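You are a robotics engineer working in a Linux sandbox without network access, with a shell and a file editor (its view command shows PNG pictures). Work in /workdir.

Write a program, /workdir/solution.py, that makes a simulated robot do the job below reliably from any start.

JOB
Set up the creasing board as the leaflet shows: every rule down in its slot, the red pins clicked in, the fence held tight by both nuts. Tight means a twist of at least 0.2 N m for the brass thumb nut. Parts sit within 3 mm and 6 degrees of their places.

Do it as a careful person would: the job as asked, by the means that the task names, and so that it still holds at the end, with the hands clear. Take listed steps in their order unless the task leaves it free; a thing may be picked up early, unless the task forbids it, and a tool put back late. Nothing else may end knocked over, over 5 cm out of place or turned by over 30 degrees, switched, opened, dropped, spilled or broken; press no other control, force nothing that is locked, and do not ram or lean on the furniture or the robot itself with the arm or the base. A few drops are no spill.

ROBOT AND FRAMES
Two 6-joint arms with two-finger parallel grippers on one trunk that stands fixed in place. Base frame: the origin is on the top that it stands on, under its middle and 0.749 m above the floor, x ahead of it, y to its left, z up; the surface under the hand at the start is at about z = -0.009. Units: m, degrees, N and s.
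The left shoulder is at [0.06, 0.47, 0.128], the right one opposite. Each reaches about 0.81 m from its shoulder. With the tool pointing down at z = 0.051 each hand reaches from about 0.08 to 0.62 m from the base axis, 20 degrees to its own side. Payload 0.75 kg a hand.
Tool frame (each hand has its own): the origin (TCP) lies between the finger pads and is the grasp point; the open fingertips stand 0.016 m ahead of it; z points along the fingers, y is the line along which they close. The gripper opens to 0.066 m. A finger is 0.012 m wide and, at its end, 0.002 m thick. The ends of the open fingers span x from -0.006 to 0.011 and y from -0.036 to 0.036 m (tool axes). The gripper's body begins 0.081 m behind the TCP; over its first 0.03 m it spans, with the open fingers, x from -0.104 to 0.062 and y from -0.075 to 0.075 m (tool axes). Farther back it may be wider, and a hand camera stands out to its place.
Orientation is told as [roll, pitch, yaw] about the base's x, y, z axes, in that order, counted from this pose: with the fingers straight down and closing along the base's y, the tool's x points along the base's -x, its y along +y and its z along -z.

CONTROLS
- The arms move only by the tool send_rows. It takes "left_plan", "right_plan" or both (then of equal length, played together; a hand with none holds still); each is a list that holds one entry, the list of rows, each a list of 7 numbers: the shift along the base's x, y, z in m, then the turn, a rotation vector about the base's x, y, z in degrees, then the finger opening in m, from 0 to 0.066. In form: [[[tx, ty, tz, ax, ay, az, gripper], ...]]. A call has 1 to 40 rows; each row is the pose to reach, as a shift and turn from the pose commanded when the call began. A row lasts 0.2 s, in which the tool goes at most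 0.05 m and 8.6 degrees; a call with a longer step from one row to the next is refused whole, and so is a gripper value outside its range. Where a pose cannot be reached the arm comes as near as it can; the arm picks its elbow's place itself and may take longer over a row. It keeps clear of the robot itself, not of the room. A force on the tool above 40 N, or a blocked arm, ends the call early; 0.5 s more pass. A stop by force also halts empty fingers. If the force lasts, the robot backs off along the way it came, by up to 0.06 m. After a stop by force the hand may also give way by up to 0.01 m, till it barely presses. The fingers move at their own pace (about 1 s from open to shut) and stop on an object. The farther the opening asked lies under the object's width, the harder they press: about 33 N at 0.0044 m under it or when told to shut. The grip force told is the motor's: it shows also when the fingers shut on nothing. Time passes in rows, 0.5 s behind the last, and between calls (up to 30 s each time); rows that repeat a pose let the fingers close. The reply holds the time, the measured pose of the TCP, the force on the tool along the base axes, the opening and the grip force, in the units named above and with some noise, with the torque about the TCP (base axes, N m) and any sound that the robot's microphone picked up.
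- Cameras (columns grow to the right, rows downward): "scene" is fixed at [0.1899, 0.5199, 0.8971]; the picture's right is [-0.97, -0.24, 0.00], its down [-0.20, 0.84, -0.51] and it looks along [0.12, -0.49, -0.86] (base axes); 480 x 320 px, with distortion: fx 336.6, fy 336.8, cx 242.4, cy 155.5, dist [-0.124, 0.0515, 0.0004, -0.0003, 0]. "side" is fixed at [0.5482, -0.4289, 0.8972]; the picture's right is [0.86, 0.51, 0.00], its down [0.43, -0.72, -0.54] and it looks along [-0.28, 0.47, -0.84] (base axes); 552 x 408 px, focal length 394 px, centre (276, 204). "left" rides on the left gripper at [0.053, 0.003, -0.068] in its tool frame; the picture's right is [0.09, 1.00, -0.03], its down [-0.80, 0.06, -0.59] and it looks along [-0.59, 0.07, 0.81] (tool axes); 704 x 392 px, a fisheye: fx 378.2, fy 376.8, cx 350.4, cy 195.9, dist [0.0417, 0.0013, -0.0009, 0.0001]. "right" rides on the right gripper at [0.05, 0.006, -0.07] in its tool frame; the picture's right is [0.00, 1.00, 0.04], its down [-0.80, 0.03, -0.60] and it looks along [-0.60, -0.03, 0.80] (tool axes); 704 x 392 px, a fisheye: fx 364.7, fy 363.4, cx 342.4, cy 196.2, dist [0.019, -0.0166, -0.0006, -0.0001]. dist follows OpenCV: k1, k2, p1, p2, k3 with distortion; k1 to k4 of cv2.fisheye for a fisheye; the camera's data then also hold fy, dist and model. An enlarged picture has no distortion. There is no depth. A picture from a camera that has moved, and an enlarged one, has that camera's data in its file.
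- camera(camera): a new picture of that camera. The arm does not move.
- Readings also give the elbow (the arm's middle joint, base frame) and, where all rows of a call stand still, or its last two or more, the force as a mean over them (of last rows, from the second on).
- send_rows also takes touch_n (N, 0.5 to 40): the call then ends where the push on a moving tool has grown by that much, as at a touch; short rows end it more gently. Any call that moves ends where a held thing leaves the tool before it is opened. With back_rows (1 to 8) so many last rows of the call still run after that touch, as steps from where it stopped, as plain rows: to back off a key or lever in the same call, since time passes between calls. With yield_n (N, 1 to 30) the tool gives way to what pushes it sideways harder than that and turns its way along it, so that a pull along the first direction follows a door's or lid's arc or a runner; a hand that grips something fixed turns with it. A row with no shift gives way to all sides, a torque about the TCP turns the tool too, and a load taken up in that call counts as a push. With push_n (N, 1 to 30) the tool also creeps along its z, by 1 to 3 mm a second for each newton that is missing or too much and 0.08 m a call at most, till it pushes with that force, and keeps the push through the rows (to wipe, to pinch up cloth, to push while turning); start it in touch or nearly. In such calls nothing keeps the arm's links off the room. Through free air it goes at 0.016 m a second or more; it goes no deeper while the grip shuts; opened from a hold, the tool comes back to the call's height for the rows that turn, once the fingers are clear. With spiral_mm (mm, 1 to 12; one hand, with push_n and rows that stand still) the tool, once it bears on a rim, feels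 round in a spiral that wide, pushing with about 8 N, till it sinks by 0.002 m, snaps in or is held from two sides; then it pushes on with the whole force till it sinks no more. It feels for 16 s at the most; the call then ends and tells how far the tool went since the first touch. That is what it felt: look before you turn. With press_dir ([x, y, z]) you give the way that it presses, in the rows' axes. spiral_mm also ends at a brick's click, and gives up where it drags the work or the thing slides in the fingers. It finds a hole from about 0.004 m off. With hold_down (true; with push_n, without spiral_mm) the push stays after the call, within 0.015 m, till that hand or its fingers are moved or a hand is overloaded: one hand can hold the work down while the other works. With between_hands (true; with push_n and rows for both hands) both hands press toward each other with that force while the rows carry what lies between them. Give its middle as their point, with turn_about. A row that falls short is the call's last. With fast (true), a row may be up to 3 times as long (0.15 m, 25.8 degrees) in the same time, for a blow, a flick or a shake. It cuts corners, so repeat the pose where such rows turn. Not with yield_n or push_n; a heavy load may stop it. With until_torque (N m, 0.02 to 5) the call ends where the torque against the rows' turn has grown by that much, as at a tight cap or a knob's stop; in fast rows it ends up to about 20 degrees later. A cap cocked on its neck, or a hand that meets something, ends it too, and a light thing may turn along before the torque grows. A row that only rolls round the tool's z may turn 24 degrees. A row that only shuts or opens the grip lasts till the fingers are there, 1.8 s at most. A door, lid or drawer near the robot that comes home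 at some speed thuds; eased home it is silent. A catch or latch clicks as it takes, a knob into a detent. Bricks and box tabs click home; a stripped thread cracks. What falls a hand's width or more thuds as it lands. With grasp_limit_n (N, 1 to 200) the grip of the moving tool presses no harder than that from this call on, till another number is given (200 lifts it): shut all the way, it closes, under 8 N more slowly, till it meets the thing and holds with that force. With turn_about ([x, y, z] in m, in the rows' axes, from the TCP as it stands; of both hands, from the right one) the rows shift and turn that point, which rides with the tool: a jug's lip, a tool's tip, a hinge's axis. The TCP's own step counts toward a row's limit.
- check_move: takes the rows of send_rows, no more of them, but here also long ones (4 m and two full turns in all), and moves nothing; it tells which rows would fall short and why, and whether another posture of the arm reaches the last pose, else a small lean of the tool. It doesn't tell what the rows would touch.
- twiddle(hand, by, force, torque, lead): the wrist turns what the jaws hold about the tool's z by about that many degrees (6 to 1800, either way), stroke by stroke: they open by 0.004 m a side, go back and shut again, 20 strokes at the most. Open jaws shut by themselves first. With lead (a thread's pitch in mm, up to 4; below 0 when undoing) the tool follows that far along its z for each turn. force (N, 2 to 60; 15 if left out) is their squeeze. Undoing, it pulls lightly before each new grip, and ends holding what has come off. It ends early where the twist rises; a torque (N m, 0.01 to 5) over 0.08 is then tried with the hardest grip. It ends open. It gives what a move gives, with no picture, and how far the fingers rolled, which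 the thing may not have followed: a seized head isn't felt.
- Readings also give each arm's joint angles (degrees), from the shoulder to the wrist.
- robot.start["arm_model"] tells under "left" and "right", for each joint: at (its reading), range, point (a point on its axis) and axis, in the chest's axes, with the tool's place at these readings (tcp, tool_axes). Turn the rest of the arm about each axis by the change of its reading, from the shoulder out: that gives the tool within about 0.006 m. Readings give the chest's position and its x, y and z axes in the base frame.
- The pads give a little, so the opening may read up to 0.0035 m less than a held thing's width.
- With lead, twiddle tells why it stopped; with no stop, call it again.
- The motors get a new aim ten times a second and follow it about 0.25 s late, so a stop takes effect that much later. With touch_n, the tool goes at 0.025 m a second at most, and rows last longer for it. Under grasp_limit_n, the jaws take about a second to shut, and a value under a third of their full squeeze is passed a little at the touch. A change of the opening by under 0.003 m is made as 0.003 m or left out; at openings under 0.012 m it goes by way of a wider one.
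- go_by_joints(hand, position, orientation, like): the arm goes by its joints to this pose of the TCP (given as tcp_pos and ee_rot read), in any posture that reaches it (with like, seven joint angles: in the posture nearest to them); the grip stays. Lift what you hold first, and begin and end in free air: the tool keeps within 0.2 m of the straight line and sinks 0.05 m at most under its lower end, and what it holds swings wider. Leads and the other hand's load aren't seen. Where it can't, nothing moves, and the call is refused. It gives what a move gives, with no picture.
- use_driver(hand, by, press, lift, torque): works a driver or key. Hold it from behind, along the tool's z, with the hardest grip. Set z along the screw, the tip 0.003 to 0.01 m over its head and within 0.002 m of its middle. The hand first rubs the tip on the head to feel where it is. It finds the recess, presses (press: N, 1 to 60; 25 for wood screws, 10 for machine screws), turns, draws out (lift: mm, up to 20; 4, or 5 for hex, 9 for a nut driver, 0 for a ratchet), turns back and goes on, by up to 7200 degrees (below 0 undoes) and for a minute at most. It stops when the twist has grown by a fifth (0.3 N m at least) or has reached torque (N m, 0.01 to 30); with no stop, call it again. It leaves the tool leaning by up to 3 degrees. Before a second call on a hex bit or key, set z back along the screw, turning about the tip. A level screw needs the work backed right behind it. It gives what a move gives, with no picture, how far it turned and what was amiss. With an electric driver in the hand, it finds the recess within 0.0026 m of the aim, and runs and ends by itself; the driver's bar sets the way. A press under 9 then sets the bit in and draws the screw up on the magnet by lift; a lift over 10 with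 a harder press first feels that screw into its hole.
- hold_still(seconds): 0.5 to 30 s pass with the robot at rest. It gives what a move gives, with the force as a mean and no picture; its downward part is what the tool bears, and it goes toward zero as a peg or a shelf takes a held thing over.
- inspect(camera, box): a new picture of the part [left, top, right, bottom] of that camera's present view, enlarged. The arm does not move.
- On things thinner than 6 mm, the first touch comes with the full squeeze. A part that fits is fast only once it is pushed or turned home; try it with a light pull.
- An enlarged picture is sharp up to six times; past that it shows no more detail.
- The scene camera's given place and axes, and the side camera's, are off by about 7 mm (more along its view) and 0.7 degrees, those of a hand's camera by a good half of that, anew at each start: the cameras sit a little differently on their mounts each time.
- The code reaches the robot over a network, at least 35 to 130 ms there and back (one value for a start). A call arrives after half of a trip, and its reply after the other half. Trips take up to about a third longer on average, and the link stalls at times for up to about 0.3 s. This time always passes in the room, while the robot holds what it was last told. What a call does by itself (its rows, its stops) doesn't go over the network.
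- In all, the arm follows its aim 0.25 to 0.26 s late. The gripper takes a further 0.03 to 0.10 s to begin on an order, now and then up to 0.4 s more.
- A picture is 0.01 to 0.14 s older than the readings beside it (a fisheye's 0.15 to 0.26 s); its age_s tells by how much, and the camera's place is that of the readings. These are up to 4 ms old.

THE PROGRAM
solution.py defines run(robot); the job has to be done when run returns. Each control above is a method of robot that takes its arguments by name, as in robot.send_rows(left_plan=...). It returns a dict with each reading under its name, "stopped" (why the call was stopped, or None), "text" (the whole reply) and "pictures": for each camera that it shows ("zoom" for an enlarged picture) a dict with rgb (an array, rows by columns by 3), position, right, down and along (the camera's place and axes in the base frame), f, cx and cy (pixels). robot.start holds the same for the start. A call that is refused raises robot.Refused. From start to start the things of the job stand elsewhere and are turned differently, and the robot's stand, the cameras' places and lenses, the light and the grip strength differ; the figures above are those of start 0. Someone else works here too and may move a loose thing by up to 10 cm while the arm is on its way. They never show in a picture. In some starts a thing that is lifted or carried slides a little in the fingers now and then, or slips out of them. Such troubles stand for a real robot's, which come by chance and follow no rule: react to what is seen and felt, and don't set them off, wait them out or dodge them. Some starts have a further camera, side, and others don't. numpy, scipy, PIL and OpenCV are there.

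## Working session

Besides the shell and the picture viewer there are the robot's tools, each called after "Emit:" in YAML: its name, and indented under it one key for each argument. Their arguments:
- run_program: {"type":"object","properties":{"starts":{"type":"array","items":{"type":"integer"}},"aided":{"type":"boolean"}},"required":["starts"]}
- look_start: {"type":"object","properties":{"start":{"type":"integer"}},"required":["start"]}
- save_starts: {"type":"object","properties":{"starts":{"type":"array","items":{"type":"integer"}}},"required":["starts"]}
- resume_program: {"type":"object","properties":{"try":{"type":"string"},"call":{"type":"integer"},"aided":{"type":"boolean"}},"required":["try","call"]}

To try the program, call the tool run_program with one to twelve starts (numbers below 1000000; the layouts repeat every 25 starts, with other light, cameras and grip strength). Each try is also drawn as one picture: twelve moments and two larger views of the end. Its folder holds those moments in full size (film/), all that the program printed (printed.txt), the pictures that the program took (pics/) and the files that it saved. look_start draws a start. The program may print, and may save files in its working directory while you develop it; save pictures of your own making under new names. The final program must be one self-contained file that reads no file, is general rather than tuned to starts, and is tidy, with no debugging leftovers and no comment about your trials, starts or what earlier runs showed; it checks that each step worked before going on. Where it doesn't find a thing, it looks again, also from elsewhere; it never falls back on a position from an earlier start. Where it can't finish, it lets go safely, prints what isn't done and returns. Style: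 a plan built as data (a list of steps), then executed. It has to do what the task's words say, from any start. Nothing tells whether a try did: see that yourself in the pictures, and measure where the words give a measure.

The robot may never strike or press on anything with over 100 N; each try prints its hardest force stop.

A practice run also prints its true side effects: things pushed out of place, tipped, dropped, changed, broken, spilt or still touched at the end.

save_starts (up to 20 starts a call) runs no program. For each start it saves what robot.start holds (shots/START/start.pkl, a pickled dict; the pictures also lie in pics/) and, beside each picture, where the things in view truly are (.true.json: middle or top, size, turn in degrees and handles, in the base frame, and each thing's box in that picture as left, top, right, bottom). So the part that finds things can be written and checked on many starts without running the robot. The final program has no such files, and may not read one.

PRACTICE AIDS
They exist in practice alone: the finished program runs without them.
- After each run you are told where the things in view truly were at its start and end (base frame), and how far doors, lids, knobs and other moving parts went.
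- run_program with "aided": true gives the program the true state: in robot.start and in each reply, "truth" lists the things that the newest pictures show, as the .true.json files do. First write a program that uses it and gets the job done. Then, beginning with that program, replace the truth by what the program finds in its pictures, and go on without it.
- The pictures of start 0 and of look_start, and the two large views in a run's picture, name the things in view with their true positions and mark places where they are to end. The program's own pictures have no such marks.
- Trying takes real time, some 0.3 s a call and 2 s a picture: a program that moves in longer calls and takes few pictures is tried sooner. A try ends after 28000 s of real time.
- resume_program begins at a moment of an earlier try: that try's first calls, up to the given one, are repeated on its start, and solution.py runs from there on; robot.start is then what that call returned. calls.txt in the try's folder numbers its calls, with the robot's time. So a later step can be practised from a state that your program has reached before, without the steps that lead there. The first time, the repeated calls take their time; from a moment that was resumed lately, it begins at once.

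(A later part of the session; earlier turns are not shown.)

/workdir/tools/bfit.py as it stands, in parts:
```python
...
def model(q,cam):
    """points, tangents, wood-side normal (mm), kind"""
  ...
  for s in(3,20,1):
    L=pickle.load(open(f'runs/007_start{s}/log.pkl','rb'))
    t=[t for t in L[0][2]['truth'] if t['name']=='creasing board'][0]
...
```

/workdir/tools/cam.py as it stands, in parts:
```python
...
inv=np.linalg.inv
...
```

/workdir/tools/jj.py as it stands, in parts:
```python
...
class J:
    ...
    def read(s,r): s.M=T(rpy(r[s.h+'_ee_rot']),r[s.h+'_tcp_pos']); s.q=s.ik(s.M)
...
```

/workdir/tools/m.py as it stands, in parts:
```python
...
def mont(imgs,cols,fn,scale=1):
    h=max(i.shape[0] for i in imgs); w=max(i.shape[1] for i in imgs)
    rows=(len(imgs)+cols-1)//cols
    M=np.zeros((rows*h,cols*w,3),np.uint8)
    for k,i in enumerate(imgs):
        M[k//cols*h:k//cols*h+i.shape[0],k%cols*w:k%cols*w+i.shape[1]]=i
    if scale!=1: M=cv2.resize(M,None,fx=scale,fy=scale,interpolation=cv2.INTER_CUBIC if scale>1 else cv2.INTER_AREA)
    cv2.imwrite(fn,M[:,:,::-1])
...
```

View /workdir/v/a.png

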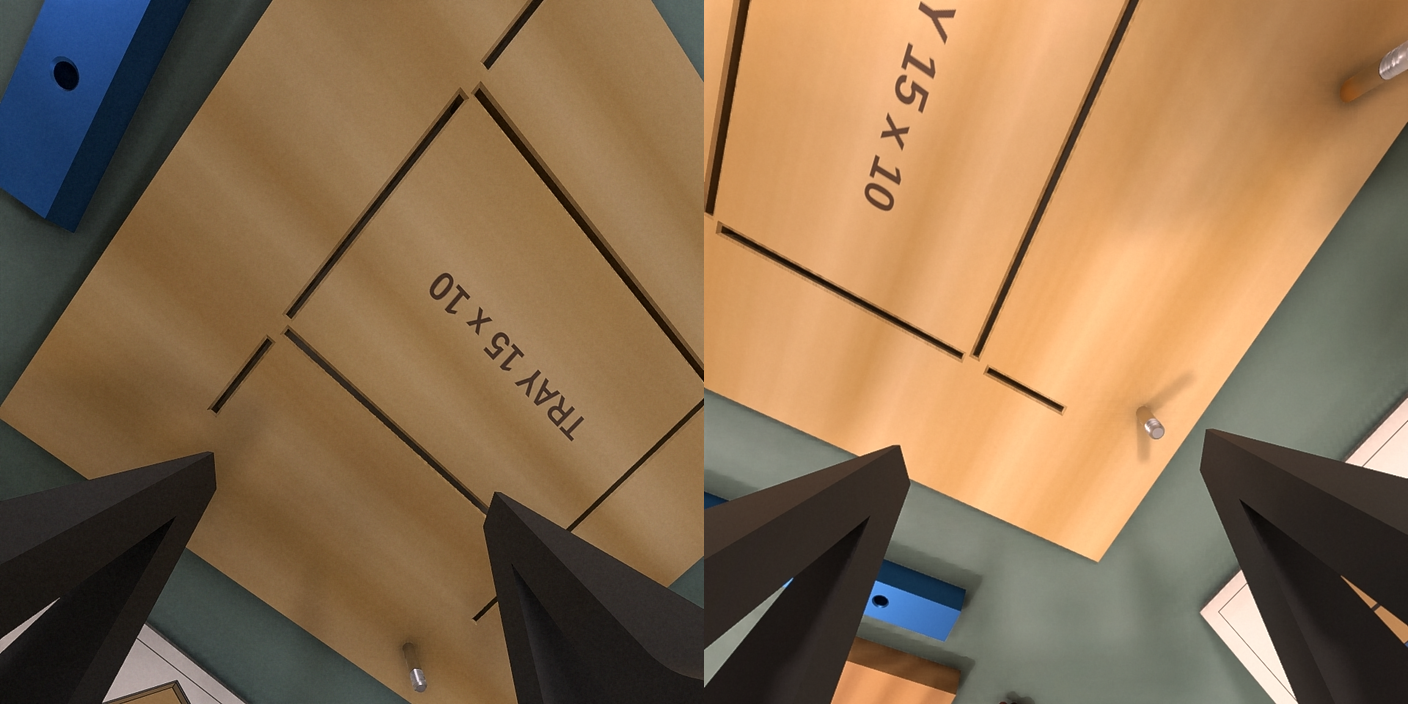

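```bash
mkdir -p /workdir/src /workdir/exp && cd /workdir && cat > src/10_geometry.py <<'E'
"""Sets up the creasing board in the leaflet's order: rules, red pins, fence, thumb nuts.

Each arm is first calibrated from pictures of the board and of its own fingers. The plan, a list of
steps, is then carried out: every part is found, taken, set in its place and checked by camera.
Lengths are in metres and angles in degrees; a pose is a 4 x 4 matrix in the base frame.
"""
import itertools
import time
from dataclasses import dataclass, field

import cv2
import numpy as np
from numpy.linalg import inv, norm
from scipy import ndimage

MM = 0.001
X, Y, Z = np.eye(3)


class Trouble(Exception):
    """Something did not work; the step that raised it may be tried again."""


# ---------------------------------------------------------------------------------------- geometry

def mm(*values):
    return np.array(values, float) * MM


def unit(vector):
    return vector / (norm(vector, axis=-1, keepdims=True) + 1e-12)


def wrap(angle, period=360.0):
    return (angle + period / 2) % period - period / 2


def shift(vector):
    pose = np.eye(4)
    pose[:3, 3] = vector
    return pose


def twist(motion):
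    """The pose for a shift and a rotation vector."""
    pose = shift(motion[:3])
    pose[:3, :3] = cv2.Rodrigues(np.radians(motion[3:]))[0]
    return pose


def untwist(pose):
    return np.r_[pose[:3, 3], np.degrees(cv2.Rodrigues(pose[:3, :3])[0][:, 0])]


def turn(axis, angle):
    pose = np.eye(4)
    pose[:3, :3] = cv2.Rodrigues(np.radians(angle) * axis)[0]
    return pose


def flat(origin, yaw):
    """An upright pose."""
    return shift(origin) @ turn(Z, yaw)


def heading(vector):
    return np.degrees(np.arctan2(vector[1], vector[0]))


def tilt(pose):
    return np.degrees(np.arccos(np.clip(pose[2, 2], -1, 1)))


def apply(pose, points):
    return np.asarray(points, float) @ pose[:3, :3].T + pose[:3, 3]


def difference(goal, pose):
    """The shift and the rotation vector, both in base axes, that take a pose to the goal."""
    return np.r_[goal[:3, 3] - pose[:3, 3], untwist(goal @ inv(pose))[3:]]


def corners(low, high):
    return np.array(list(itertools.product(*zip(low, high))), float)


# -------------------------------------------------------------------------------------- kinematics

DOWN = turn(Y, 180)
UPPER_ARM = np.array([0.06, 0.0, 0.3])
FOREARM = 0.3
HAND = 0.2
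JOINT_LOW = np.array([-170, -60, 14, -120, 8, -170])
JOINT_HIGH = np.array([170, 68, 172, 120, 123, 170])


class Chain:
    """The nominal links of one arm."""

    def __init__(self, shoulder):
        self.shoulder = np.array(shoulder, float)

    def frames(self, joints):
        waist = flat(self.shoulder, joints[0])
        upper = waist @ turn(Y, joints[1])
        elbow = upper @ shift(UPPER_ARM) @ turn(Y, joints[2] - 90)
        roll = elbow @ shift(FOREARM * X) @ turn(X, joints[3])
        wrist = roll @ turn(Y, joints[4])
        tool = wrist @ shift(HAND * X) @ turn(X, joints[5]) @ turn(Y, 90)
        return waist, upper, elbow, roll, wrist, tool

    def forward(self, joints):
        return self.frames(joints)[-1]

    def jacobian(self, joints):
        frames = self.frames(joints)
        axes = np.array([pose[:3, index] for pose, index in zip(frames, (2, 1, 1, 0, 1, 2))])
        levers = np.array([frames[-1][:3, 3] - pose[:3, 3] for pose in frames])
        return np.hstack([np.radians(np.cross(axes, levers)), axes]).T

    def inverse(self, pose):
        """Joint angles with the elbow up; a pose that is too far gives a straight elbow."""
        wrist = pose[:3, 3] - HAND * pose[:3, 2] - self.shoulder
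        upper, crank = norm(UPPER_ARM), heading(UPPER_ARM[[2, 0]])
        cosine = (wrist @ wrist - upper ** 2 - FOREARM ** 2) / (2 * upper * FOREARM)
        bend = np.arccos(np.clip(cosine, -1, 1))
        rise = heading([norm(wrist[:2]), wrist[2]])
        rise += heading([upper + FOREARM * np.cos(bend), FOREARM * np.sin(bend)])
        bend = np.degrees(bend)
        rest = turn(Y, rise - bend) @ turn(Z, -heading(wrist)) @ pose @ turn(Y, -90)
        return np.array([heading(wrist), 90 - crank - rise, bend + crank,
                         heading([-rest[2, 0], rest[1, 0]]),
                         np.degrees(np.arccos(np.clip(rest[0, 0], -1, 1))),
                         heading([rest[0, 2], rest[0, 1]])])
E
python3 - <<'E'
import sys; sys.path.insert(0,'/workdir/tools')
exec(open('/workdir/src/10_geometry.py').read())
import pickle
from scipy.spatial.transform import Rotation as Rot
s=pickle.load(open('/workdir/shots/3/start.pkl','rb'))
print(s.keys()); print(s['arm_model']['left'])
for h in('left','right'):
    c=Chain([.06,.47 if h=='left' else -.47,.128]); r=s[h+'_ee_rot']
    P=shift(s[h+'_tcp_pos'])@turn(Z,r[2])@turn(Y,r[1])@turn(X,r[0])@DOWN
    q=c.inverse(P); print(q,s[h+'_joint angles'],abs(c.forward(q)-P).max())
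import time; t=time.time()
for i in range(1000): c.forward(q)
print(time.time()-t); t=time.time()
for i in range(1000): c.inverse(P)
print(time.time()-t)
print(untwist(twist(np.array([0,0,0,1e-4,0,0]))),untwist(twist(np.array([0,0,0,1e-2,0,0]))))
for i in range(25):
    s=pickle.load(open(f'/workdir/shots/{i}/start.pkl','rb')); o=[]
    for h in('left','right'):
        r=s[h+'_ee_rot'];P=shift(s[h+'_tcp_pos'])@turn(Z,r[2])@turn(Y,r[1])@turn(X,r[0])@DOWN; p=s['pictures'][h]
        C=shift(p['position']); C[:3,:3]=np.column_stack([p['right'],p['down'],p['along']]); M=inv(P)@C
        o.append((np.round(P[:3,3],2).tolist(),np.round(M[:3,3]*1000).astype(int).tolist(),np.round(untwist(inv(turn(Y,-36)@turn(Z,90))@M)[3:]).astype(int).tolist()))
    print(i,o)
E
```

```text
dict_keys(['stopped', 'text', 'clock', 'left_tcp_pos', 'left_ee_rot', 'left_ft_force', 'left_ft_torque', 'left_grip_width', 'left_gripper_force', 'left_joint angles', 'left_elbow', 'right_tcp_pos', 'right_ee_rot', 'right_ft_force', 'right_ft_torque', 'right_grip_width', 'right_gripper_force', 'right_joint angles', 'right_elbow', 'chest position', 'chest axes', 'pictures', 'arm_model'])
{'at': [32.85, 0.61, 0.0, 91.97, -0.05, 88.17, 32.6], 'range': [[-175.0, 175.0], [-104.0, 70.0], [0.0, 0.0], [2.0, 178.0], [-175.0, 175.0], [-105.0, 126.0], [-175.0, 175.0]], 'point': [[0.06, 0.47, -0.048], [0.06, 0.47, 0.0], [0.06, 0.47, 0.0], [0.1127, 0.436, 0.2994], [0.2806, 0.3276, 0.2904], [0.3645, 0.2734, 0.2859], [0.3634, 0.2742, 0.1811]], 'axis': [[0.0, 0.0, -1.0], [0.5425, 0.8401, 0.0], [0.0, 0.0, 0.0], [0.5425, 0.8401, 0.0], [-0.8392, 0.5419, 0.045], [0.5425, 0.8401, 0.0008], [0.0105, -0.0078, 0.9999]], 'slides': [False, False, False, False, False, False, False], 'tcp': [0.3625, 0.2749, 0.0861], 'tool_axes': [[-0.9999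, 0.0036, 0.0098], [0.0037, 1.0, 0.0077], [-0.0097, 0.0078, -0.9999]]}
[-3.28496317e+01  5.25191030e-01  9.20450554e+01  1.31118417e-02
  8.81507408e+01 -3.26480428e+01] [32.9, 0.6, 0.0, 92.0, 0.0, 88.2, 32.6] 1.1102230246251565e-16
[5.57824222e+01 3.78964073e+01 3.59454391e+01 4.47362041e-02
 1.07157223e+02 5.55910576e+01] [55.8, 38.0, 0.0, 35.8, 0.0, 107.2, 55.5] 3.3306690738754696e-16
0.07361340522766113
0.055016517639160156
[0. 0. 0. 0. 0. 0.] [0.   0.   0.   0.01 0.   0.  ]
0 [([0.35, 0.23, 0.25], [53, 3, -67], [0, 4, -3]), ([0.34, -0.09, 0.2], [50, 5, -70], [-1, -2, -1])]
1 [([0.39, 0.29, 0.25], [54, -6, -68], [-2, 4, -3]), ([0.35, -0.06, 0.21], [48, 3, -69], [4, -1, 3])]
2 [([0.33, 0.26, 0.28], [55, -5, -70], [5, 2, -1]), ([0.35, -0.05, 0.21], [56, 2, -72], [3, -4, -1])]
3 [([0.36, 0.27, 0.21], [50, 2, -68], [1, 0, -6]), ([0.35, -0.04, 0.21], [48, -3, -72], [-3, -4, -1])]
4 [([0.3, 0.37, 0.32], [52, 2, -72], [-3, 4, -6]), ([0.29, -0.02, 0.21], [51, 4, -67], [-3, 0, -1])]
5 [([0.3, 0.18, 0.3], [52, -2, -71], [6, 0, -1]), ([0.28, -0.06, 0.27], [52, 7, -68], [5, -5, -2])]
6 [([0.31, 0.28, 0.32], [52, -10, -67], [-4, 3, -7]), ([0.29, -0.01, 0.21], [49, 1, -71], [6, -3, 1])]
7 [([0.38, 0.44, 0.24], [48, -9, -69], [1, 1, -1]), ([0.29, 0.01, 0.2], [52, 4, -70], [-1, 2, 5])]
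8 [([0.35, 0.47, 0.29], [49, 3, -67], [1, 2, 3]), ([0.29, 0.01, 0.21], [45, 6, -68], [0, 0, 1])]
9 [([0.38, 0.46, 0.23], [55, 3, -71], [3, 1, -3]), ([0.4, -0.47, 0.2], [45, 4, -68], [0, 0, 4])]
10 [([0.31, 0.17, 0.24], [45, -3, -67], [1, 5, -8]), ([0.35, -0.05, 0.21], [53, 1, -72], [3, 1, -1])]
11 [([0.35, 0.31, 0.23], [54, -7, -67], [-3, -1, 1]), ([0.28, -0.05, 0.2], [55, 0, -72], [-3, 0, -2])]
12 [([0.3, 0.3, 0.34], [55, -5, -72], [-2, -2, 1]), ([0.4, -0.47, 0.2], [48, 2, -72], [-4, 0, 3])]
13 [([0.29, 0.3, 0.32], [46, -9, -67], [-1, 1, -5]), ([0.29, 0.01, 0.2], [49, -3, -68], [3, -3, 1])]
14 [([0.42, 0.27, 0.21], [55, 0, -68], [0, 0, -3]), ([0.34, -0.08, 0.21], [50, 4, -73], [-2, -4, -2])]
15 [([0.42, 0.3, 0.2], [51, -7, -68], [-2, 3, -1]), ([0.34, -0.09, 0.24], [49, 0, -70], [-1, -3, -2])]
16 [([0.38, 0.32, 0.21], [47, -9, -66], [-2, 2, -2]), ([0.35, -0.04, 0.21], [51, 4, -71], [-2, -5, 8])]
17 [([0.3, 0.38, 0.25], [50, 2, -67], [-1, 3, 3]), ([0.29, 0.01, 0.2], [55, -1, -73], [6, 0, 4])]
18 [([0.35, 0.31, 0.28], [53, -5, -71], [-1, 6, -2]), ([0.35, -0.05, 0.2], [48, 7, -68], [5, -5, -3])]
19 [([0.31, 0.37, 0.25], [46, 2, -68], [2, 4, -2]), ([0.29, -0.0, 0.21], [51, 6, -72], [-1, -1, 4])]
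20 [([0.35, 0.37, 0.27], [55, 2, -72], [4, -1, -7]), ([0.29, -0.01, 0.2], [47, 8, -70], [2, -5, 2])]
21 [([0.32, 0.32, 0.24], [51, -7, -71], [3, 2, -1]), ([0.29, -0.02, 0.21], [55, 4, -72], [0, -5, 7])]
22 [([0.3, 0.29, 0.32], [47, -2, -66], [-3, -1, -7]), ([0.35, -0.05, 0.2], [50, 0, -70], [-2, 0, 0])]
23 [([0.32, 0.43, 0.32], [50, -3, -67], [-1, 0, 1]), ([0.4, -0.47, 0.2], [54, 4, -70], [2, -2, -1])]
24 [([0.32, 0.26, 0.24], [49, 3, -69], [-2, -1, -7]), ([0.29, -0.01, 0.21], [52, 2, -68], [-2, -6, 6])]
```

```bash
cd /workdir && cat > src/20_pictures.py <<'E'
# ---------------------------------------------------------------------------------------- pictures

WOOD = (1.0, 0.0, -0.8)
BRIGHT = (0.34, 0.33, 0.33)
EDGE_NOISE = 0.5


def camera_pose(data):
    pose = shift(data["position"])
    left, _, right = np.linalg.svd(np.column_stack([data["right"], data["down"], data["along"]]))
    pose[:3, :3] = left @ right
    return pose


class Picture:
    """An enlarged (pinhole) picture, its true pose and the pixels that are not to be trusted."""

    def __init__(self, data, pose, joints):
        self.rgb = data["rgb"].astype(np.float32)
        self.focal = data["f"]
        self.centre = np.array([data["cx"] - 0.5, data["cy"] - 0.15])
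        self.pose = pose
        self.joints = joints
        self.hidden = np.zeros(self.rgb.shape[:2], np.uint8)

    @property
    def eye(self):
        return self.pose[:3, 3]

    def project(self, points):
        local = apply(inv(self.pose), points)
        return local[..., :2] / np.maximum(local[..., 2:], MM) * self.focal + self.centre

    def on_level(self, pixels, height):
        """Where the rays through these pixels meet the level plane at that height."""
        slopes = (np.asarray(pixels, float) - self.centre) / self.focal
        rays = slopes @ self.pose[:3, :2].T + self.pose[:3, 2]
        return self.eye + rays * (height - self.eye[2]) / np.minimum(rays[..., 2:], -1e-3)

    def silhouette(self, points, margin=0):
        mask = np.zeros_like(self.hidden)
        hull = cv2.convexHull(np.clip(self.project(points), -3e4, 3e4).round().astype(np.int32))
        cv2.fillConvexPoly(mask, hull, 1)
        if margin:
            cv2.polylines(mask, [hull], True, 1, 2 * margin)
        return mask

    def hide(self, points, margin=3):
        self.hidden |= self.silhouette(points, margin)

    def channel(self, mix):
        return cv2.GaussianBlur(self.rgb @ np.float32(mix), (0, 0), 0.7)

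    def sample(self, points):
        """The colours at a grid of points, and which of the points are in view."""
        pixels = np.clip(self.project(points), -9, 9e3).astype(np.float32)
        colours = cv2.remap(self.rgb, pixels, None, cv2.INTER_LINEAR, borderMode=cv2.BORDER_REPLICATE)
        return colours, cv2.remap(self.hidden, pixels, None, cv2.INTER_NEAREST, borderValue=1) == 0


def grid(low, high, cell):
    """Points of a level plane; the first index runs along x."""
    x, y = np.meshgrid(np.arange(low[0], high[0], cell), np.arange(low[1], high[1], cell), indexing="ij")
    return np.stack([x, y, 0 * x], -1)


def segment(start, end, bright_side, count):
    """Edge samples; each row holds a point, the edge's direction and the way to its brighter side."""
    points = start + (end - start) * (np.arange(count)[:, None] + 0.5) / count
    return np.hstack([points, np.tile(np.r_[unit(end - start), bright_side], (count, 1))])


def ring(centre, radius, outward, count):
    angles = np.arange(count) * 2 * np.pi / count
    spokes = np.c_[np.cos(angles), np.sin(angles), 0 * angles]
    return np.hstack([centre + radius * spokes, np.cross(Z, spokes), outward * spokes])


def trace(picture, image, pose, edges, reach):
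    """Looks for the edges within reach (pixels) of where the pose puts them.

    Gives, for each sample in view, its offset (NaN if there is no edge) and how the sample's pixel
    moves across the edge as the pose is twisted.
    """
    points, tangents, sides = edges[:, :3], edges[:, 3:6], edges[:, 6:]

    def drift(directions):
        return (picture.project(apply(pose, points + 1e-5 * directions)) - pixels) / 1e-5

    pixels = picture.project(apply(pose, points))
    along = unit(drift(tangents))
    across = along[:, ::-1] * [-1, 1]
    across *= np.sign((drift(sides) * across).sum(1, keepdims=True))
    steps = np.arange(-reach - 1, reach + 1.01, 0.5)
    probes = (pixels[:, None, None] + steps[:, None, None] * across[:, None, None]
              + np.array([[-1.0], [0.0], [1.0]]) * along[:, None, None])
    index = [probes[..., 1], probes[..., 0]]
    in_view = ndimage.map_coordinates(picture.hidden, index, order=0, cval=1).max((1, 2)) == 0
    profiles = ndimage.map_coordinates(image, index, order=1).mean(2)
    rises = profiles[:, 2:] - profiles[:, :-2]
    peak = 1 + rises[:, 1:-1].argmax(1)
    before, top, after = (rises[np.arange(len(peak)), peak + k] for k in (-1, 0, 1))
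    offsets = steps[1 + peak] + 0.25 * (before - after) / np.minimum(before - 2 * top + after, -1e-6)
    offsets[(top < 2.0) | (top < before) | (top < after)] = np.nan
    slopes = np.stack([(drift(axis) * across).sum(1) for axis in (X, Y, Z)], 1)
    return offsets[in_view], np.hstack([slopes, np.radians(np.cross(points, slopes))])[in_view]


@dataclass
class Fit:
    pose: np.ndarray
    information: np.ndarray
    matched: int
    support: float


def fit_edges(pictures, mix, model, guess, spread, reaches):
    """The pose, within about spread of the guess, at which a model's edges meet the pictures' edges.

    model(eye) gives the edges that are seen from that point of the model's own frame.
    """
    images = [picture.channel(mix) for picture in pictures]
    prior = np.diag(np.asarray(spread, float) ** -2)
    pose = guess
    for reach in reaches:
        traces = [trace(picture, image, pose, model(apply(inv(pose), picture.eye)), reach)
                  for picture, image in zip(pictures, images)]
        offsets, slopes = (np.concatenate(part) for part in zip(*traces))
        in_view, found = len(offsets), np.isfinite(offsets)
        offsets, slopes = offsets[found], slopes[found]
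        pull = prior @ untwist(inv(guess) @ pose)
        step = np.zeros(6)
        for scale in reach / np.array([2, 3, 4, 6, 6, 6]):
            misses = offsets - slopes @ step
            weighted = slopes.T / (1 + (misses / scale) ** 2) ** 2 / max(EDGE_NOISE, scale) ** 2
            information = weighted @ slopes
            step = np.linalg.solve(information + prior, weighted @ offsets - pull)
        pose = pose @ twist(step)
    matched = int((abs(misses) < 1.0).sum())
    return Fit(pose, information, matched, matched / max(in_view, 1))


def spread(level, height, tip, yaw):
    """How far a pose may be off: in millimetres level and in height, in degrees of tip and of yaw."""
    return np.r_[mm(level, level, height), tip, tip, yaw]
E
cat > src/30_arm.py <<'E'
# -------------------------------------------------------------------------------------------- arms

OPEN = 0.066
FINGERTIP = 0.0155
PAD_MIDDLE = 0.003
SAG = np.array([0.0, -1.1, -0.45, 0.0, 0.0, 0.0])
STICTION = np.array([0.10, 0.58, 0.15, 0.08, 0.12, 0.08])
ROW_SHIFT = 0.034
ROW_TURN = 6.0


def hand(position, yaw, lean=0.0, roll=0.0):
    """A tool pose with the fingers down and the camera looking towards yaw; lean tips its view down."""
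    return flat(position, yaw) @ turn(Y, lean) @ turn(X, roll) @ DOWN


def finger_hull(opening, side):
    tip = corners(mm(-0.9, -0.5, 15.3), mm(8.9, 1.5, 15.3))
    root = corners(mm(-23.5, 5.6, -50), mm(22, 30, -50))
    return (np.vstack([tip, root]) + opening / 2 * Y) * [1, side, 1]


def finger_edges(opening):
    edges = np.vstack([segment(mm(0.1, -0.44, 15.24), mm(7.9, -0.44, 15.13), Z, 8),
                       segment(mm(-1.25, -0.35, 14.24), mm(-11.4, 2.37, -15), -Y, 20),
                       segment(mm(9.08, 1.94, 14.12), mm(14.95, 14.59, -15), Y, 20)])
    edges[:, 1] += opening / 2
    return np.vstack([edges, edges * np.tile([1, -1, 1], 3)])


class Arm:
    """One arm. All poses are true ones: the calibrated errors lie between them and the readings."""

    def __init__(self, robot, side):
        start = robot.start
        self.robot, self.side = robot, side
        self.chain = Chain(np.add(start["chest position"], start["arm_model"][side]["point"][1]))
        self.mirror = np.sign(self.chain.shoulder[1])
        self.lens = start["pictures"][side]
        self.errors = np.zeros(18)
        self.opening = OPEN
        self.sag = SAG.copy()
        self.read(start)
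        self.aim = self.joints + self.sag
        self.mount = inv(self.chain.forward(self.joints)) @ camera_pose(self.lens)

    def read(self, reply):
        roll, pitch, yaw = reply[f"{self.side}_ee_rot"]
        self.joints = self.chain.inverse(hand(reply[f"{self.side}_tcp_pos"], yaw, pitch, roll))
        self.width = reply[f"{self.side}_grip_width"]
        self.force = np.array(reply[f"{self.side}_ft_force"])
        self.torque = np.array(reply[f"{self.side}_ft_torque"])
        self.report = reply["text"]

    def stand(self, errors):
        return shift(self.chain.shoulder) @ twist(errors[:6]) @ shift(-self.chain.shoulder)

    def tool_at(self, joints, errors=None):
        errors = self.errors if errors is None else errors
        return self.stand(errors) @ self.chain.forward(joints + errors[6:12])

    def bracket(self, errors=None):
        """The camera's pose in the tool frame."""
        return self.mount @ twist((self.errors if errors is None else errors)[12:])

    @property
    def pose(self):
        return self.tool_at(self.joints)

    def joints_for(self, pose):
        return self.chain.inverse(inv(self.stand(self.errors)) @ pose) - self.errors[6:12]

    def reaches(self, pose, margin=0.0):
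        joints = self.joints_for(pose)
        return bool(np.all(joints > JOINT_LOW + margin) and np.all(joints < JOINT_HIGH - margin))

    def jump(self, position, yaw, lean):
        """Goes by the joints to a pose as it is read, after which the commanded pose is known exactly."""
        self.aim = self.chain.inverse(hand(position, yaw, lean))
        like = np.insert(self.aim * [-self.mirror, 1, 1, -self.mirror, 1, -self.mirror], 2, 0.0)
        self.read(self.robot.go_by_joints(hand=self.side, position=[float(v) for v in position],
                                          orientation=[0.0, float(lean), float(yaw)], like=like.tolist()))
        self.sag = SAG.copy()

    def send(self, aims, **options):
        """Commands a row for each set of joint angles."""
        for first in range(0, len(aims), 24):
            origin = self.chain.forward(self.aim)
            batch = aims[first:first + 24]
            rows = [[*difference(self.chain.forward(aim), origin).tolist(), float(self.opening)] for aim in batch]
            reply = self.robot.send_rows(**{f"{self.side}_plan": [rows]}, **options)
            self.read(reply)
            self.aim = batch[-1]
            if reply["stopped"] or "out of reach" in self.report:
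                self.aim = self.joints + self.sag
                raise Trouble(f"the {self.side} arm was stopped: {reply['stopped'] or 'out of reach'}")

    def line(self, start, goal, pace):
        """Joint angles along a straight way of the TCP; the wrist unwinds as the joints' ranges ask."""
        end = self.joints_for(goal)
        origin = self.tool_at(start)[:3, 3]
        turns = [self.tool_at(start + (end - start) * share) for share in np.linspace(0, 1, 5)]
        swing = 4 * max(norm(difference(b, a)[3:]) for a, b in zip(turns, turns[1:]))
        count = int(max(norm(goal[:3, 3] - origin) / pace, swing / ROW_TURN)) + 1
        way = []
        for share in np.arange(1, count + 1) / count:
            pose = self.tool_at(start + (end - start) * share)
            pose[:3, 3] = origin + (goal[:3, 3] - origin) * share
            way.append(self.joints_for(pose) if self.reaches(pose, -3) else start + (end - start) * share)
        return way

    def move(self, *goals, pace=ROW_SHIFT, opening=None):
        """Goes straight from pose to pose, aiming each joint ahead by its sag and its stiction."""
        if not all(self.reaches(goal, -3) for goal in goals):
            raise Trouble(f"a pose is out of the {self.side} arm's reach")
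        self.opening = self.opening if opening is None else opening
        way = [self.joints]
        for goal in goals:
            way += self.line(way[-1], goal, pace)
        lead, aims = np.clip(self.aim - self.joints - self.sag, -STICTION, STICTION), []
        for before, joints in zip(way, way[1:]):
            lead = np.clip(lead + 8 * STICTION * (joints - before), -STICTION, STICTION)
            aims.append(joints + self.sag + lead)
        self.send(aims + aims[-1:])

    def look(self, target=None, size=None):
        """A picture of the wide view beside the fingers, or of so many metres round a target."""
        middle, half = np.array([0.0, -0.35]), 0.95
        if target is not None:
            local = apply(inv(self.pose @ self.bracket()), target)
            depth = max(local[2], 0.02)
            middle = np.clip(local[:2] / depth, -0.5, 0.5)
            half = min(size / depth + abs(local[:2] / depth - middle).max(), 1.1)
            middle[0] = np.clip(middle[0], half - 1.1, 1.1 - half)
        (left, row), (right, other_row) = (self.fisheye(middle + [side * half, 0]) for side in (-1, 1))
        row = (row + other_row) / 2
        time.sleep(0.3)
        reply = self.robot.inspect(camera=self.side, box=[float(v) for v in (left, row - 8, right, row + 8)])
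        data = reply["pictures"]["zoom"]
        joints = self.chain.inverse(camera_pose(data) @ inv(self.mount))
        picture = Picture(data, self.tool_at(joints) @ self.bracket(), joints)
        for side in (-1, 1):
            picture.hide(apply(self.tool_at(joints), finger_hull(self.width, side)), 3 if self.errors.any() else 40)
        return picture

    def fisheye(self, slope):
        lens, angle = self.lens, np.arctan(norm(slope))
        radius = angle * (1 + sum(k * angle ** (2 * n + 2) for n, k in enumerate(lens["dist"])))
        return radius * unit(slope) * [lens["f"], lens["fy"]] + [lens["cx"], lens["cy"]]

    def park(self):
        self.jump([0.22, 0.33 * self.mirror, 0.30], -60 * self.mirror, 10)
E
cat > tools/dev.py <<'E'


# ---- development recorder
import pickle as _pickle, traceback as _tb
class Rec:
    def __init__(s, robot):
        s.r = robot; s.Refused = robot.Refused; s.start = robot.start; s.n = 0; s.log = [('start', {}, robot.start)]
    def __getattr__(s, name):
        def f(**k):
            s.n += 1
            try: r = getattr(s.r, name)(**k)
            except s.Refused as e:
                s.log.append((name, k, dict(refused=str(e)))); dbg('REFUSED', name, e); raise
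            c = dict(r); c['pictures'] = {n: {a: b for a, b in p.items() if a != 'rgb'} for n, p in (r.get('pictures') or {}).items()}
            s.log.append((name, k, c))
            extra = {a: b for a, b in r.items() if a not in s.start and a != 'truth' and b is not None}
            if extra and name not in ('inspect', 'camera'): dbg('   !', str(extra)[:300])
            if r.get('stopped'): dbg('   STOP', r['stopped'])
            return r
        return f
_REC = None; _LINES = []; _NOTES = []
np.set_printoptions(precision=2, suppress=True, linewidth=200)
def dbg(*a):
    line = '%4d ' % (_REC.n if _REC else 0) + ' '.join('%.2f' % x if isinstance(x, float) else str(x) for x in a); _LINES.append(line)
    if globals().get('ECHO'): print(line)
def note(**k): _NOTES.append(dict(k, n=_REC.n if _REC else 0))
def six(v): return np.r_[v[:3] * 1000, v[3:]]
_run = globals().get('experiment') or run
def run(robot):
    global _REC
    _REC = Rec(robot); t0 = time.process_time()
    try: _run(_REC)
    except Exception:
        dbg(_tb.format_exc()); print(_tb.format_exc()[-600:])
    finally:
        dbg('cpu', time.process_time() - t0)
        if not globals().get('ECHO'):
            _pickle.dump(_REC.log, open('log.pkl', 'wb')); _pickle.dump(_NOTES, open('notes.pkl', 'wb')); open('dbg.txt', 'w').write('\n'.join(_LINES) + '\n')
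E
cat > build.py <<'E'
"""build.py [exp/x.py] -> dev solution.py ; build.py final -> clean solution.py"""
import sys,glob,re
def source(exp=None,final=False):
    s='\n\n'.join(open(f).read() for f in sorted(glob.glob('/workdir/src/*.py')))
    if final: return ''.join(l for l in s.splitlines(True) if not re.match(r'\s*(dbg|note)\(',l) and '#dev' not in l)
    return s+('\n\n'+open(exp).read() if exp else '')+open('/workdir/tools/dev.py').read()
if __name__=='__main__':
    a=sys.argv[1] if len(sys.argv)>1 else None
    s=source(final=True) if a=='final' else source(a)
    compile(s,'solution.py','exec'); open('/workdir/solution.py','w').write(s); print(len(s.splitlines()),'lines')
E
cat > exp/survey.py <<'E'
def experiment(robot):
    arms=[Arm(robot,s) for s in('left','right')]
    for a in arms[::-1]: a.park()
    for a in arms:
        p=a.look(); dbg(p.focal,p.centre,a.joints,a.aim-a.joints)
        a.move(hand([0.30,0.12*a.mirror,0.28],0,0)); p=a.look()
        a.move(hand([0.30,0.25*a.mirror,0.28],-170*a.mirror,10)); p=a.look()
        a.park()
E
python3 build.py exp/survey.py
```

```text
483 lines
```

Emit:
run_program:
  starts: [0,2,3,4,5,14]

```text
start 0: the program ran to its end; ended at 31 s after 16 calls; force stops 0; side effects: none; picture: runs/013_start0/film.png
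truly, at the start (base frame, m): creasing board middle [0.354, -0.014, 0.014], turned -94.0 degrees; long creasing rule middle [0.372, 0.283, 0.01], turned 87.0 degrees; long creasing rule middle [0.338, 0.285, 0.01], turned 87.0 degrees; medium creasing rule middle [0.306, 0.317, 0.01], turned 87.0 degrees; medium creasing rule middle [0.268, 0.259, 0.01], turned 87.0 degrees; short creasing rule middle [0.3, 0.227, 0.01], turned 87.0 degrees; short creasing rule middle [0.273, 0.349, 0.01], turned 87.0 degrees; short creasing rule middle [0.238, 0.331, 0.01], turned 87.0 degrees; short creasing rule middle [0.234, 0.251, 0.01], turned 87.0 degrees; blue fence bar middle [0.282, -0.182, 0.0], turned -12.0 degrees; red side pin middle [0.314, -0.332, -0.002], turned 112.0 degrees; brass thumb nut middle [0.245, -0.269, -0.002], turned 118.0 degrees; red side pin middle [0.443, -0.234, -0.002], turned 112.0 degrees; brass thumb nut middle [0.353, -0.331, -0.002], turned -168.0 degrees; slotted rule holder middle [0.303, 0.287, -0.001], turned -93.0 degrees; pin holder middle [0.373, -0.257, 0.0], turned -93.0 degrees
truly, at the end (base frame, m): creasing board middle [0.354, -0.014, 0.014], turned -94.0 degrees; long creasing rule middle [0.372, 0.283, 0.01], turned 87.0 degrees; long creasing rule middle [0.338, 0.285, 0.01], turned 87.0 degrees; medium creasing rule middle [0.306, 0.317, 0.01], turned 87.0 degrees; medium creasing rule middle [0.268, 0.259, 0.01], turned 87.0 degrees; short creasing rule middle [0.3, 0.227, 0.01], turned 87.0 degrees; short creasing rule middle [0.273, 0.349, 0.01], turned 87.0 degrees; short creasing rule middle [0.238, 0.331, 0.01], turned 87.0 degrees; short creasing rule middle [0.234, 0.251, 0.01], turned 87.0 degrees; blue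 fence bar middle [0.282, -0.182, 0.0], turned -12.0 degrees; red side pin middle [0.314, -0.332, -0.002], turned 112.0 degrees; brass thumb nut middle [0.245, -0.269, -0.002], turned 118.0 degrees; red side pin middle [0.443, -0.234, -0.002], turned 112.0 degrees; brass thumb nut middle [0.353, -0.331, -0.002], turned -168.0 degrees; slotted rule holder middle [0.303, 0.287, -0.001], turned -93.0 degrees; green coconut cake middle [0.23, -0.464, 0.016], turned 87.0 degrees

start 2: the program ran to its end; ended at 31 s after 16 calls; force stops 0; side effects: none; picture: runs/013_start2/film.png
truly, at the start (base frame, m): 
truly, at the end (base frame, m): creasing board middle [0.369, 0.036, 0.019], turned 99.0 degrees; long creasing rule middle [0.347, 0.299, 0.015], turned 69.0 degrees; long creasing rule middle [0.315, 0.311, 0.015], turned 69.0 degrees; medium creasing rule middle [0.294, 0.351, 0.015], turned 69.0 degrees; medium creasing rule middle [0.241, 0.306, 0.015], turned 69.0 degrees; short creasing rule middle [0.263, 0.266, 0.015], turned 69.0 degrees; short creasing rule middle [0.273, 0.391, 0.015], turned 70.0 degrees; short creasing rule middle [0.234, 0.384, 0.015], turned 69.0 degrees; short creasing rule middle [0.206, 0.309, 0.015], turned 69.0 degrees; blue fence bar middle [0.096, 0.018, 0.005], turned 84.0 degrees; red side pin middle [0.378, -0.169, 0.003], turned 11.0 degrees; brass thumb nut middle [0.18, -0.166, 0.003], turned 81.0 degrees; red side pin middle [0.472, -0.161, 0.003], turned -178.0 degrees; brass thumb nut middle [0.409, -0.323, 0.003], turned -71.0 degrees; slotted rule holder middle [0.283, 0.323, 0.004], turned -111.0 degrees; green coconut cake middle [0.302, -0.444, 0.021], turned 94.0 degrees

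start 3: the program ran to its end; ended at 32 s after 16 calls; force stops 0; side effects: none; picture: runs/013_start3/film.png
truly, at the start (base frame, m): creasing board middle [0.224, 0.033, 0.021], turned -176.0 degrees; long creasing rule middle [0.348, 0.299, 0.017], turned 83.0 degrees; long creasing rule middle [0.314, 0.303, 0.017], turned 83.0 degrees; medium creasing rule middle [0.284, 0.337, 0.017], turned 83.0 degrees; medium creasing rule middle [0.243, 0.282, 0.017], turned 83.0 degrees; short creasing rule middle [0.273, 0.248, 0.017], turned -96.0 degrees; short creasing rule middle [0.254, 0.371, 0.017], turned 83.0 degrees; short creasing rule middle [0.218, 0.355, 0.017], turned 83.0 degrees; short creasing rule middle [0.208, 0.276, 0.017], turned 83.0 degrees; blue fence bar middle [0.231, -0.134, 0.007], turned -176.0 degrees; red side pin middle [0.278, -0.19, 0.005], turned -18.0 degrees; brass thumb nut middle [0.005, -0.165, 0.005], turned -7.0 degrees; red side pin middle [0.387, -0.163, 0.005], turned 133.0 degrees; brass thumb nut middle [0.116, -0.18, 0.005], turned 167.0 degrees; slotted rule holder middle [0.28, 0.307, 0.006], turned -97.0 degrees; creasing board leaflet middle [0.537, 0.048, 0.131], turned -93.0 degrees
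truly, at the end (base frame, m): creasing board middle [0.224, 0.033, 0.021], turned -176.0 degrees; long creasing rule middle [0.348, 0.299, 0.017], turned 83.0 degrees; long creasing rule middle [0.314, 0.303, 0.017], turned 83.0 degrees; medium creasing rule middle [0.284, 0.337, 0.017], turned 83.0 degrees; medium creasing rule middle [0.243, 0.282, 0.017], turned 83.0 degrees; short creasing rule middle [0.273, 0.248, 0.017], turned -96.0 degrees; short creasing rule middle [0.254, 0.371, 0.017], turned 83.0 degrees; short creasing rule middle [0.218, 0.355, 0.017], turned 83.0 degrees; short creasing rule middle [0.208, 0.276, 0.017], turned 83.0 degrees; blue fence bar middle [0.231, -0.134, 0.007], turned -176.0 degrees; red side pin middle [0.278, -0.19, 0.005], turned -18.0 degrees; brass thumb nut middle [0.005, -0.165, 0.005], turned -7.0 degrees; red side pin middle [0.387, -0.163, 0.005], turned 133.0 degrees; brass thumb nut middle [0.116, -0.18, 0.005], turned 167.0 degrees; green coconut cake middle [0.218, -0.427, 0.023], turned 89.0 degrees; pink layer cake middle [0.282, -0.429, 0.021], turned 89.0 degrees

start 4: the program ran to its end; ended at 30 s after 16 calls; force stops 0; side effects: none; picture: runs/013_start4/film.png
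truly, at the start (base frame, m): creasing board middle [0.283, 0.135, 0.016], turned 1.0 degrees; long creasing rule middle [0.446, 0.426, 0.013], turned 103.0 degrees; long creasing rule middle [0.413, 0.419, 0.013], turned 103.0 degrees; medium creasing rule middle [0.373, 0.44, 0.013], turned 103.0 degrees; medium creasing rule middle [0.353, 0.374, 0.013], turned 103.0 degrees; short creasing rule middle [0.393, 0.352, 0.013], turned 103.0 degrees; short creasing rule middle [0.333, 0.461, 0.013], turned 103.0 degrees; short creasing rule middle [0.304, 0.434, 0.013], turned 103.0 degrees; short creasing rule middle [0.322, 0.356, 0.013], turned 103.0 degrees; blue fence bar middle [0.283, -0.224, 0.003], turned -12.0 degrees; red side pin middle [0.289, -0.156, 0.001], turned -113.0 degrees; brass thumb nut middle [0.151, -0.058, 0.001], turned 53.0 degrees; red side pin middle [0.429, -0.086, 0.001], turned 51.0 degrees; brass thumb nut middle [0.207, -0.095, 0.001], turned -87.0 degrees; pin holder middle [0.397, -0.166, 0.003], turned -111.0 degrees; slotted rule holder middle [0.379, 0.411, 0.002], turned -77.0 degrees
truly, at the end (base frame, m): creasing board middle [0.283, 0.135, 0.016], turned 1.0 degrees; long creasing rule middle [0.446, 0.426, 0.013], turned 103.0 degrees; long creasing rule middle [0.413, 0.419, 0.013], turned 103.0 degrees; medium creasing rule middle [0.373, 0.44, 0.013], turned 103.0 degrees; medium creasing rule middle [0.353, 0.374, 0.013], turned 103.0 degrees; short creasing rule middle [0.393, 0.352, 0.013], turned 103.0 degrees; short creasing rule middle [0.333, 0.461, 0.013], turned 103.0 degrees; short creasing rule middle [0.304, 0.434, 0.013], turned 103.0 degrees; short creasing rule middle [0.322, 0.356, 0.013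], turned 103.0 degrees; blue fence bar middle [0.283, -0.224, 0.003], turned -12.0 degrees; red side pin middle [0.289, -0.156, 0.001], turned -113.0 degrees; brass thumb nut middle [0.151, -0.058, 0.001], turned 53.0 degrees; red side pin middle [0.429, -0.086, 0.001], turned 51.0 degrees; brass thumb nut middle [0.207, -0.095, 0.001], turned -87.0 degrees; green coconut cake middle [0.241, -0.335, 0.018], turned 89.0 degrees; green coconut cake middle [0.238, -0.402, 0.018], turned 89.0 degrees

start 5: the program ran to its end; ended at 30 s after 16 calls; force stops 0; side effects: none; picture: runs/013_start5/film.png
truly, at the start (base frame, m): creasing board middle [0.305, -0.014, 0.017], turned 156.0 degrees; long creasing rule middle [0.489, 0.298, 0.013], turned 62.0 degrees; long creasing rule middle [0.459, 0.314, 0.013], turned 62.0 degrees; medium creasing rule middle [0.444, 0.357, 0.013], turned 62.0 degrees; medium creasing rule middle [0.385, 0.32, 0.013], turned 62.0 degrees; short creasing rule middle [0.401, 0.278, 0.013], turned -119.0 degrees; short creasing rule middle [0.428, 0.399, 0.013], turned 62.0 degrees; short creasing rule middle [0.389, 0.398, 0.013], turned 62.0 degrees; short creasing rule middle [0.351, 0.327, 0.013], turned 62.0 degrees; blue fence bar middle [0.604, -0.267, 0.003], turned -24.0 degrees; red side pin middle [0.28, -0.307, 0.001], turned -88.0 degrees; brass thumb nut middle [0.105, -0.206, 0.001], turned 128.0 degrees; red side pin middle [0.38, -0.259, 0.017], turned 75.0 degrees; brass thumb nut middle [0.222, -0.236, 0.001], turned -164.0 degrees; pin holder middle [0.355, -0.263, 0.003], turned -80.0 degrees; slotted rule holder middle [0.429, 0.331, 0.002], turned -118.0 degrees
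truly, at the end (base frame, m): creasing board middle [0.305, -0.014, 0.017], turned 156.0 degrees; long creasing rule middle [0.489, 0.298, 0.013], turned 62.0 degrees; long creasing rule middle [0.459, 0.314, 0.013], turned 62.0 degrees; medium creasing rule middle [0.444, 0.357, 0.013], turned 62.0 degrees; medium creasing rule middle [0.385, 0.32, 0.013], turned 62.0 degrees; short creasing rule middle [0.401, 0.278, 0.013], turned -119.0 degrees; short creasing rule middle [0.428, 0.399, 0.013], turned 62.0 degrees; short creasing rule middle [0.389, 0.398, 0.013], turned 62.0 degrees; short creasing rule middle [0.351, 0.327, 0.013], turned 62.0 degrees; blue fence bar middle [0.604, -0.267, 0.003], turned -24.0 degrees; red side pin middle [0.28, -0.307, 0.001], turned -88.0 degrees; brass thumb nut middle [0.105, -0.206, 0.001], turned 128.0 degrees; red side pin middle [0.38, -0.259, 0.017], turned 75.0 degrees; brass thumb nut middle [0.222, -0.236, 0.001], turned -164.0 degrees; pink layer cake middle [0.303, -0.445, 0.017], turned 110.0 degrees; green coconut cake middle [0.254, -0.48, 0.019], turned 84.0 degrees

start 14: the program ran to its end; ended at 31 s after 16 calls; force stops 0; side effects: none; picture: runs/013_start14/film.png
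truly, at the start (base frame, m): 
truly, at the end (base frame, m): creasing board middle [0.303, 0.046, 0.015], turned -88.0 degrees; long creasing rule middle [0.313, 0.312, 0.012], turned 79.0 degrees; long creasing rule middle [0.279, 0.319, 0.012], turned 79.0 degrees; medium creasing rule middle [0.252, 0.355, 0.012], turned 79.0 degrees; medium creasing rule middle [0.207, 0.303, 0.012], turned 79.0 degrees; short creasing rule middle [0.234, 0.267, 0.012], turned 79.0 degrees; short creasing rule middle [0.224, 0.391, 0.012], turned -102.0 degrees; short creasing rule middle [0.187, 0.378, 0.012], turned 79.0 degrees; short creasing rule middle [0.172, 0.3, 0.012], turned 79.0 degrees; blue fence bar middle [0.107, -0.189, 0.002], turned 11.0 degrees; red side pin middle [0.335, -0.238, 0.0], turned -35.0 degrees; brass thumb nut middle [0.128, -0.316, 0.0], turned 53.0 degrees; red side pin middle [0.368, -0.324, 0.0], turned 128.0 degrees; brass thumb nut middle [0.151, -0.258, 0.0], turned -94.0 degrees; slotted rule holder middle [0.246, 0.326, 0.001], turned -101.0 degrees; green coconut cake middle [0.23, -0.428, 0.018], turned 79.0 degrees
```

```bash
cd /workdir && cat > tools/rp.py <<'E'
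"""from rp import * : loads src/* into this namespace; Replay(run) fake robot"""
import sys,glob,pickle,os
sys.path.insert(0,'/workdir'); sys.path.insert(0,'/workdir/tools')
from build import source
from m import mont,plot
ECHO=True
_s=source(os.environ.get('EXP')).replace("_run = globals().get('experiment') or run","_run = globals().get('experiment') or globals().get('run')"); open('/tmp/sol.py','w').write(_s)
exec(compile(_s,'/tmp/sol.py','exec'))
def rdir(r): return r if os.path.isdir(r) else sorted(glob.glob(f'/workdir/runs/*{r}'))[-1]
def img(r,n):
    f=glob.glob(f'{rdir(r)}/pics/{n:03d}_*.png'); return cv2.imread(f[0])[:,:,::-1].copy()
def log(r): return pickle.load(open(rdir(r)+'/log.pkl','rb'))
def notes(r): return pickle.load(open(rdir(r)+'/notes.pkl','rb'))
class End(BaseException): pass
class Replay:
    class Refused(Exception): pass
    def __init__(s,r): s.d=rdir(r); s.log=log(r); s.start=s.log[0][2]; s.n=0
    def __getattr__(s,name):
        def f(**k):
            s.n+=1
            if s.n>=len(s.log) or s.log[s.n][0]!=name: raise End(f'replay ends at {s.n}: {name}')
            r=dict(s.log[s.n][2])
            if 'refused' in r: raise s.Refused(r['refused'])
            r['pictures']={n:dict(p,rgb=img(s.d,s.n)) for n,p in r['pictures'].items()}
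            return r
        return f
time.sleep=lambda s:None
def u8(a): return np.ascontiguousarray(np.clip(a,0,255).astype(np.uint8))
def gray(a,lo=None,hi=None):
    a=np.asarray(a,float); lo=a.min() if lo is None else lo; hi=a.max() if hi is None else hi
    return np.repeat(u8((a-lo)/(hi-lo+1e-9)*255)[...,None],3,2)
def dots(im,uv,col=(255,0,255),r=1):
    for p in np.reshape(uv,(-1,2)):
        if abs(p).max()<5000: cv2.circle(im,(int(round(p[0]*16)),int(round(p[1]*16))),int(r*16),col,-1,cv2.LINE_AA,4)
    return im
def up(a): return np.ascontiguousarray(a[::-1,::-1])
E
cat runs/013_start0/dbg.txt; cat runs/013_start0/calls.txt | tr '\n' ';'; python3 - <<'E'
import sys; sys.path.insert(0,'/workdir/tools')
from rp import *
r='013_start2'; ns=[i for i,l in enumerate(log(r)) if l[0]=='inspect']
mont([img(r,n) for n in ns],3,'/workdir/v/a.png',0.65)
E
```

```text
   3 368.90 [351.4  470.25] [-43.71 -19.16  97.21   2.96 112.28  16.85] [-0.11 -0.95  0.06  0.04  0.16  0.25]
   4    ! {"left joints allow a turn about the tool's z of": [230.0, -120.0]}
   6    ! {"left joints allow a turn about the tool's z of": [80.0, -260.0]}
   7    ! {"left joints allow a turn about the tool's z of": [50.0, -290.0]}
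  10 368.40 [351.4  469.25] [ 44.01 -19.21  97.05  -2.89 112.19 -16.93] [-0.19 -0.91  0.21 -0.11  0.25 -0.17]
  11    ! {"right joints allow a turn about the tool's z of": [120.0, -230.0]}
  13    ! {"right joints allow a turn about the tool's z of": [260.0, -80.0]}
  14    ! {"right joints allow a turn about the tool's z of": [290.0, -50.0]}
  16 cpu 0.20
1 1.7 s go_by_joints;2 3.2 s go_by_joints;3 3.7 s inspect;4 6.7 s send_rows;5 7.2 s inspect;6 12.6 s send_rows;7 14.4 s send_rows;8 14.9 s inspect;9 17.1 s go_by_joints;10 17.5 s inspect;11 20.5 s send_rows;12 20.9 s inspect;13 26.4 s send_rows;14 28.2 s send_rows;15 28.7 s inspect;16 30.9 s go_by_joints;Traceback (most recent call last):
  File "<stdin>", line 4, in <module>
  File "/workdir/tools/rp.py", line 11, in img
    f=glob.glob(f'{rdir(r)}/pics/{n:03d}_*.png'); return cv2.imread(f[0])[:,:,::-1].copy()
                                                                    ~^^^
IndexError: list index out of range
```

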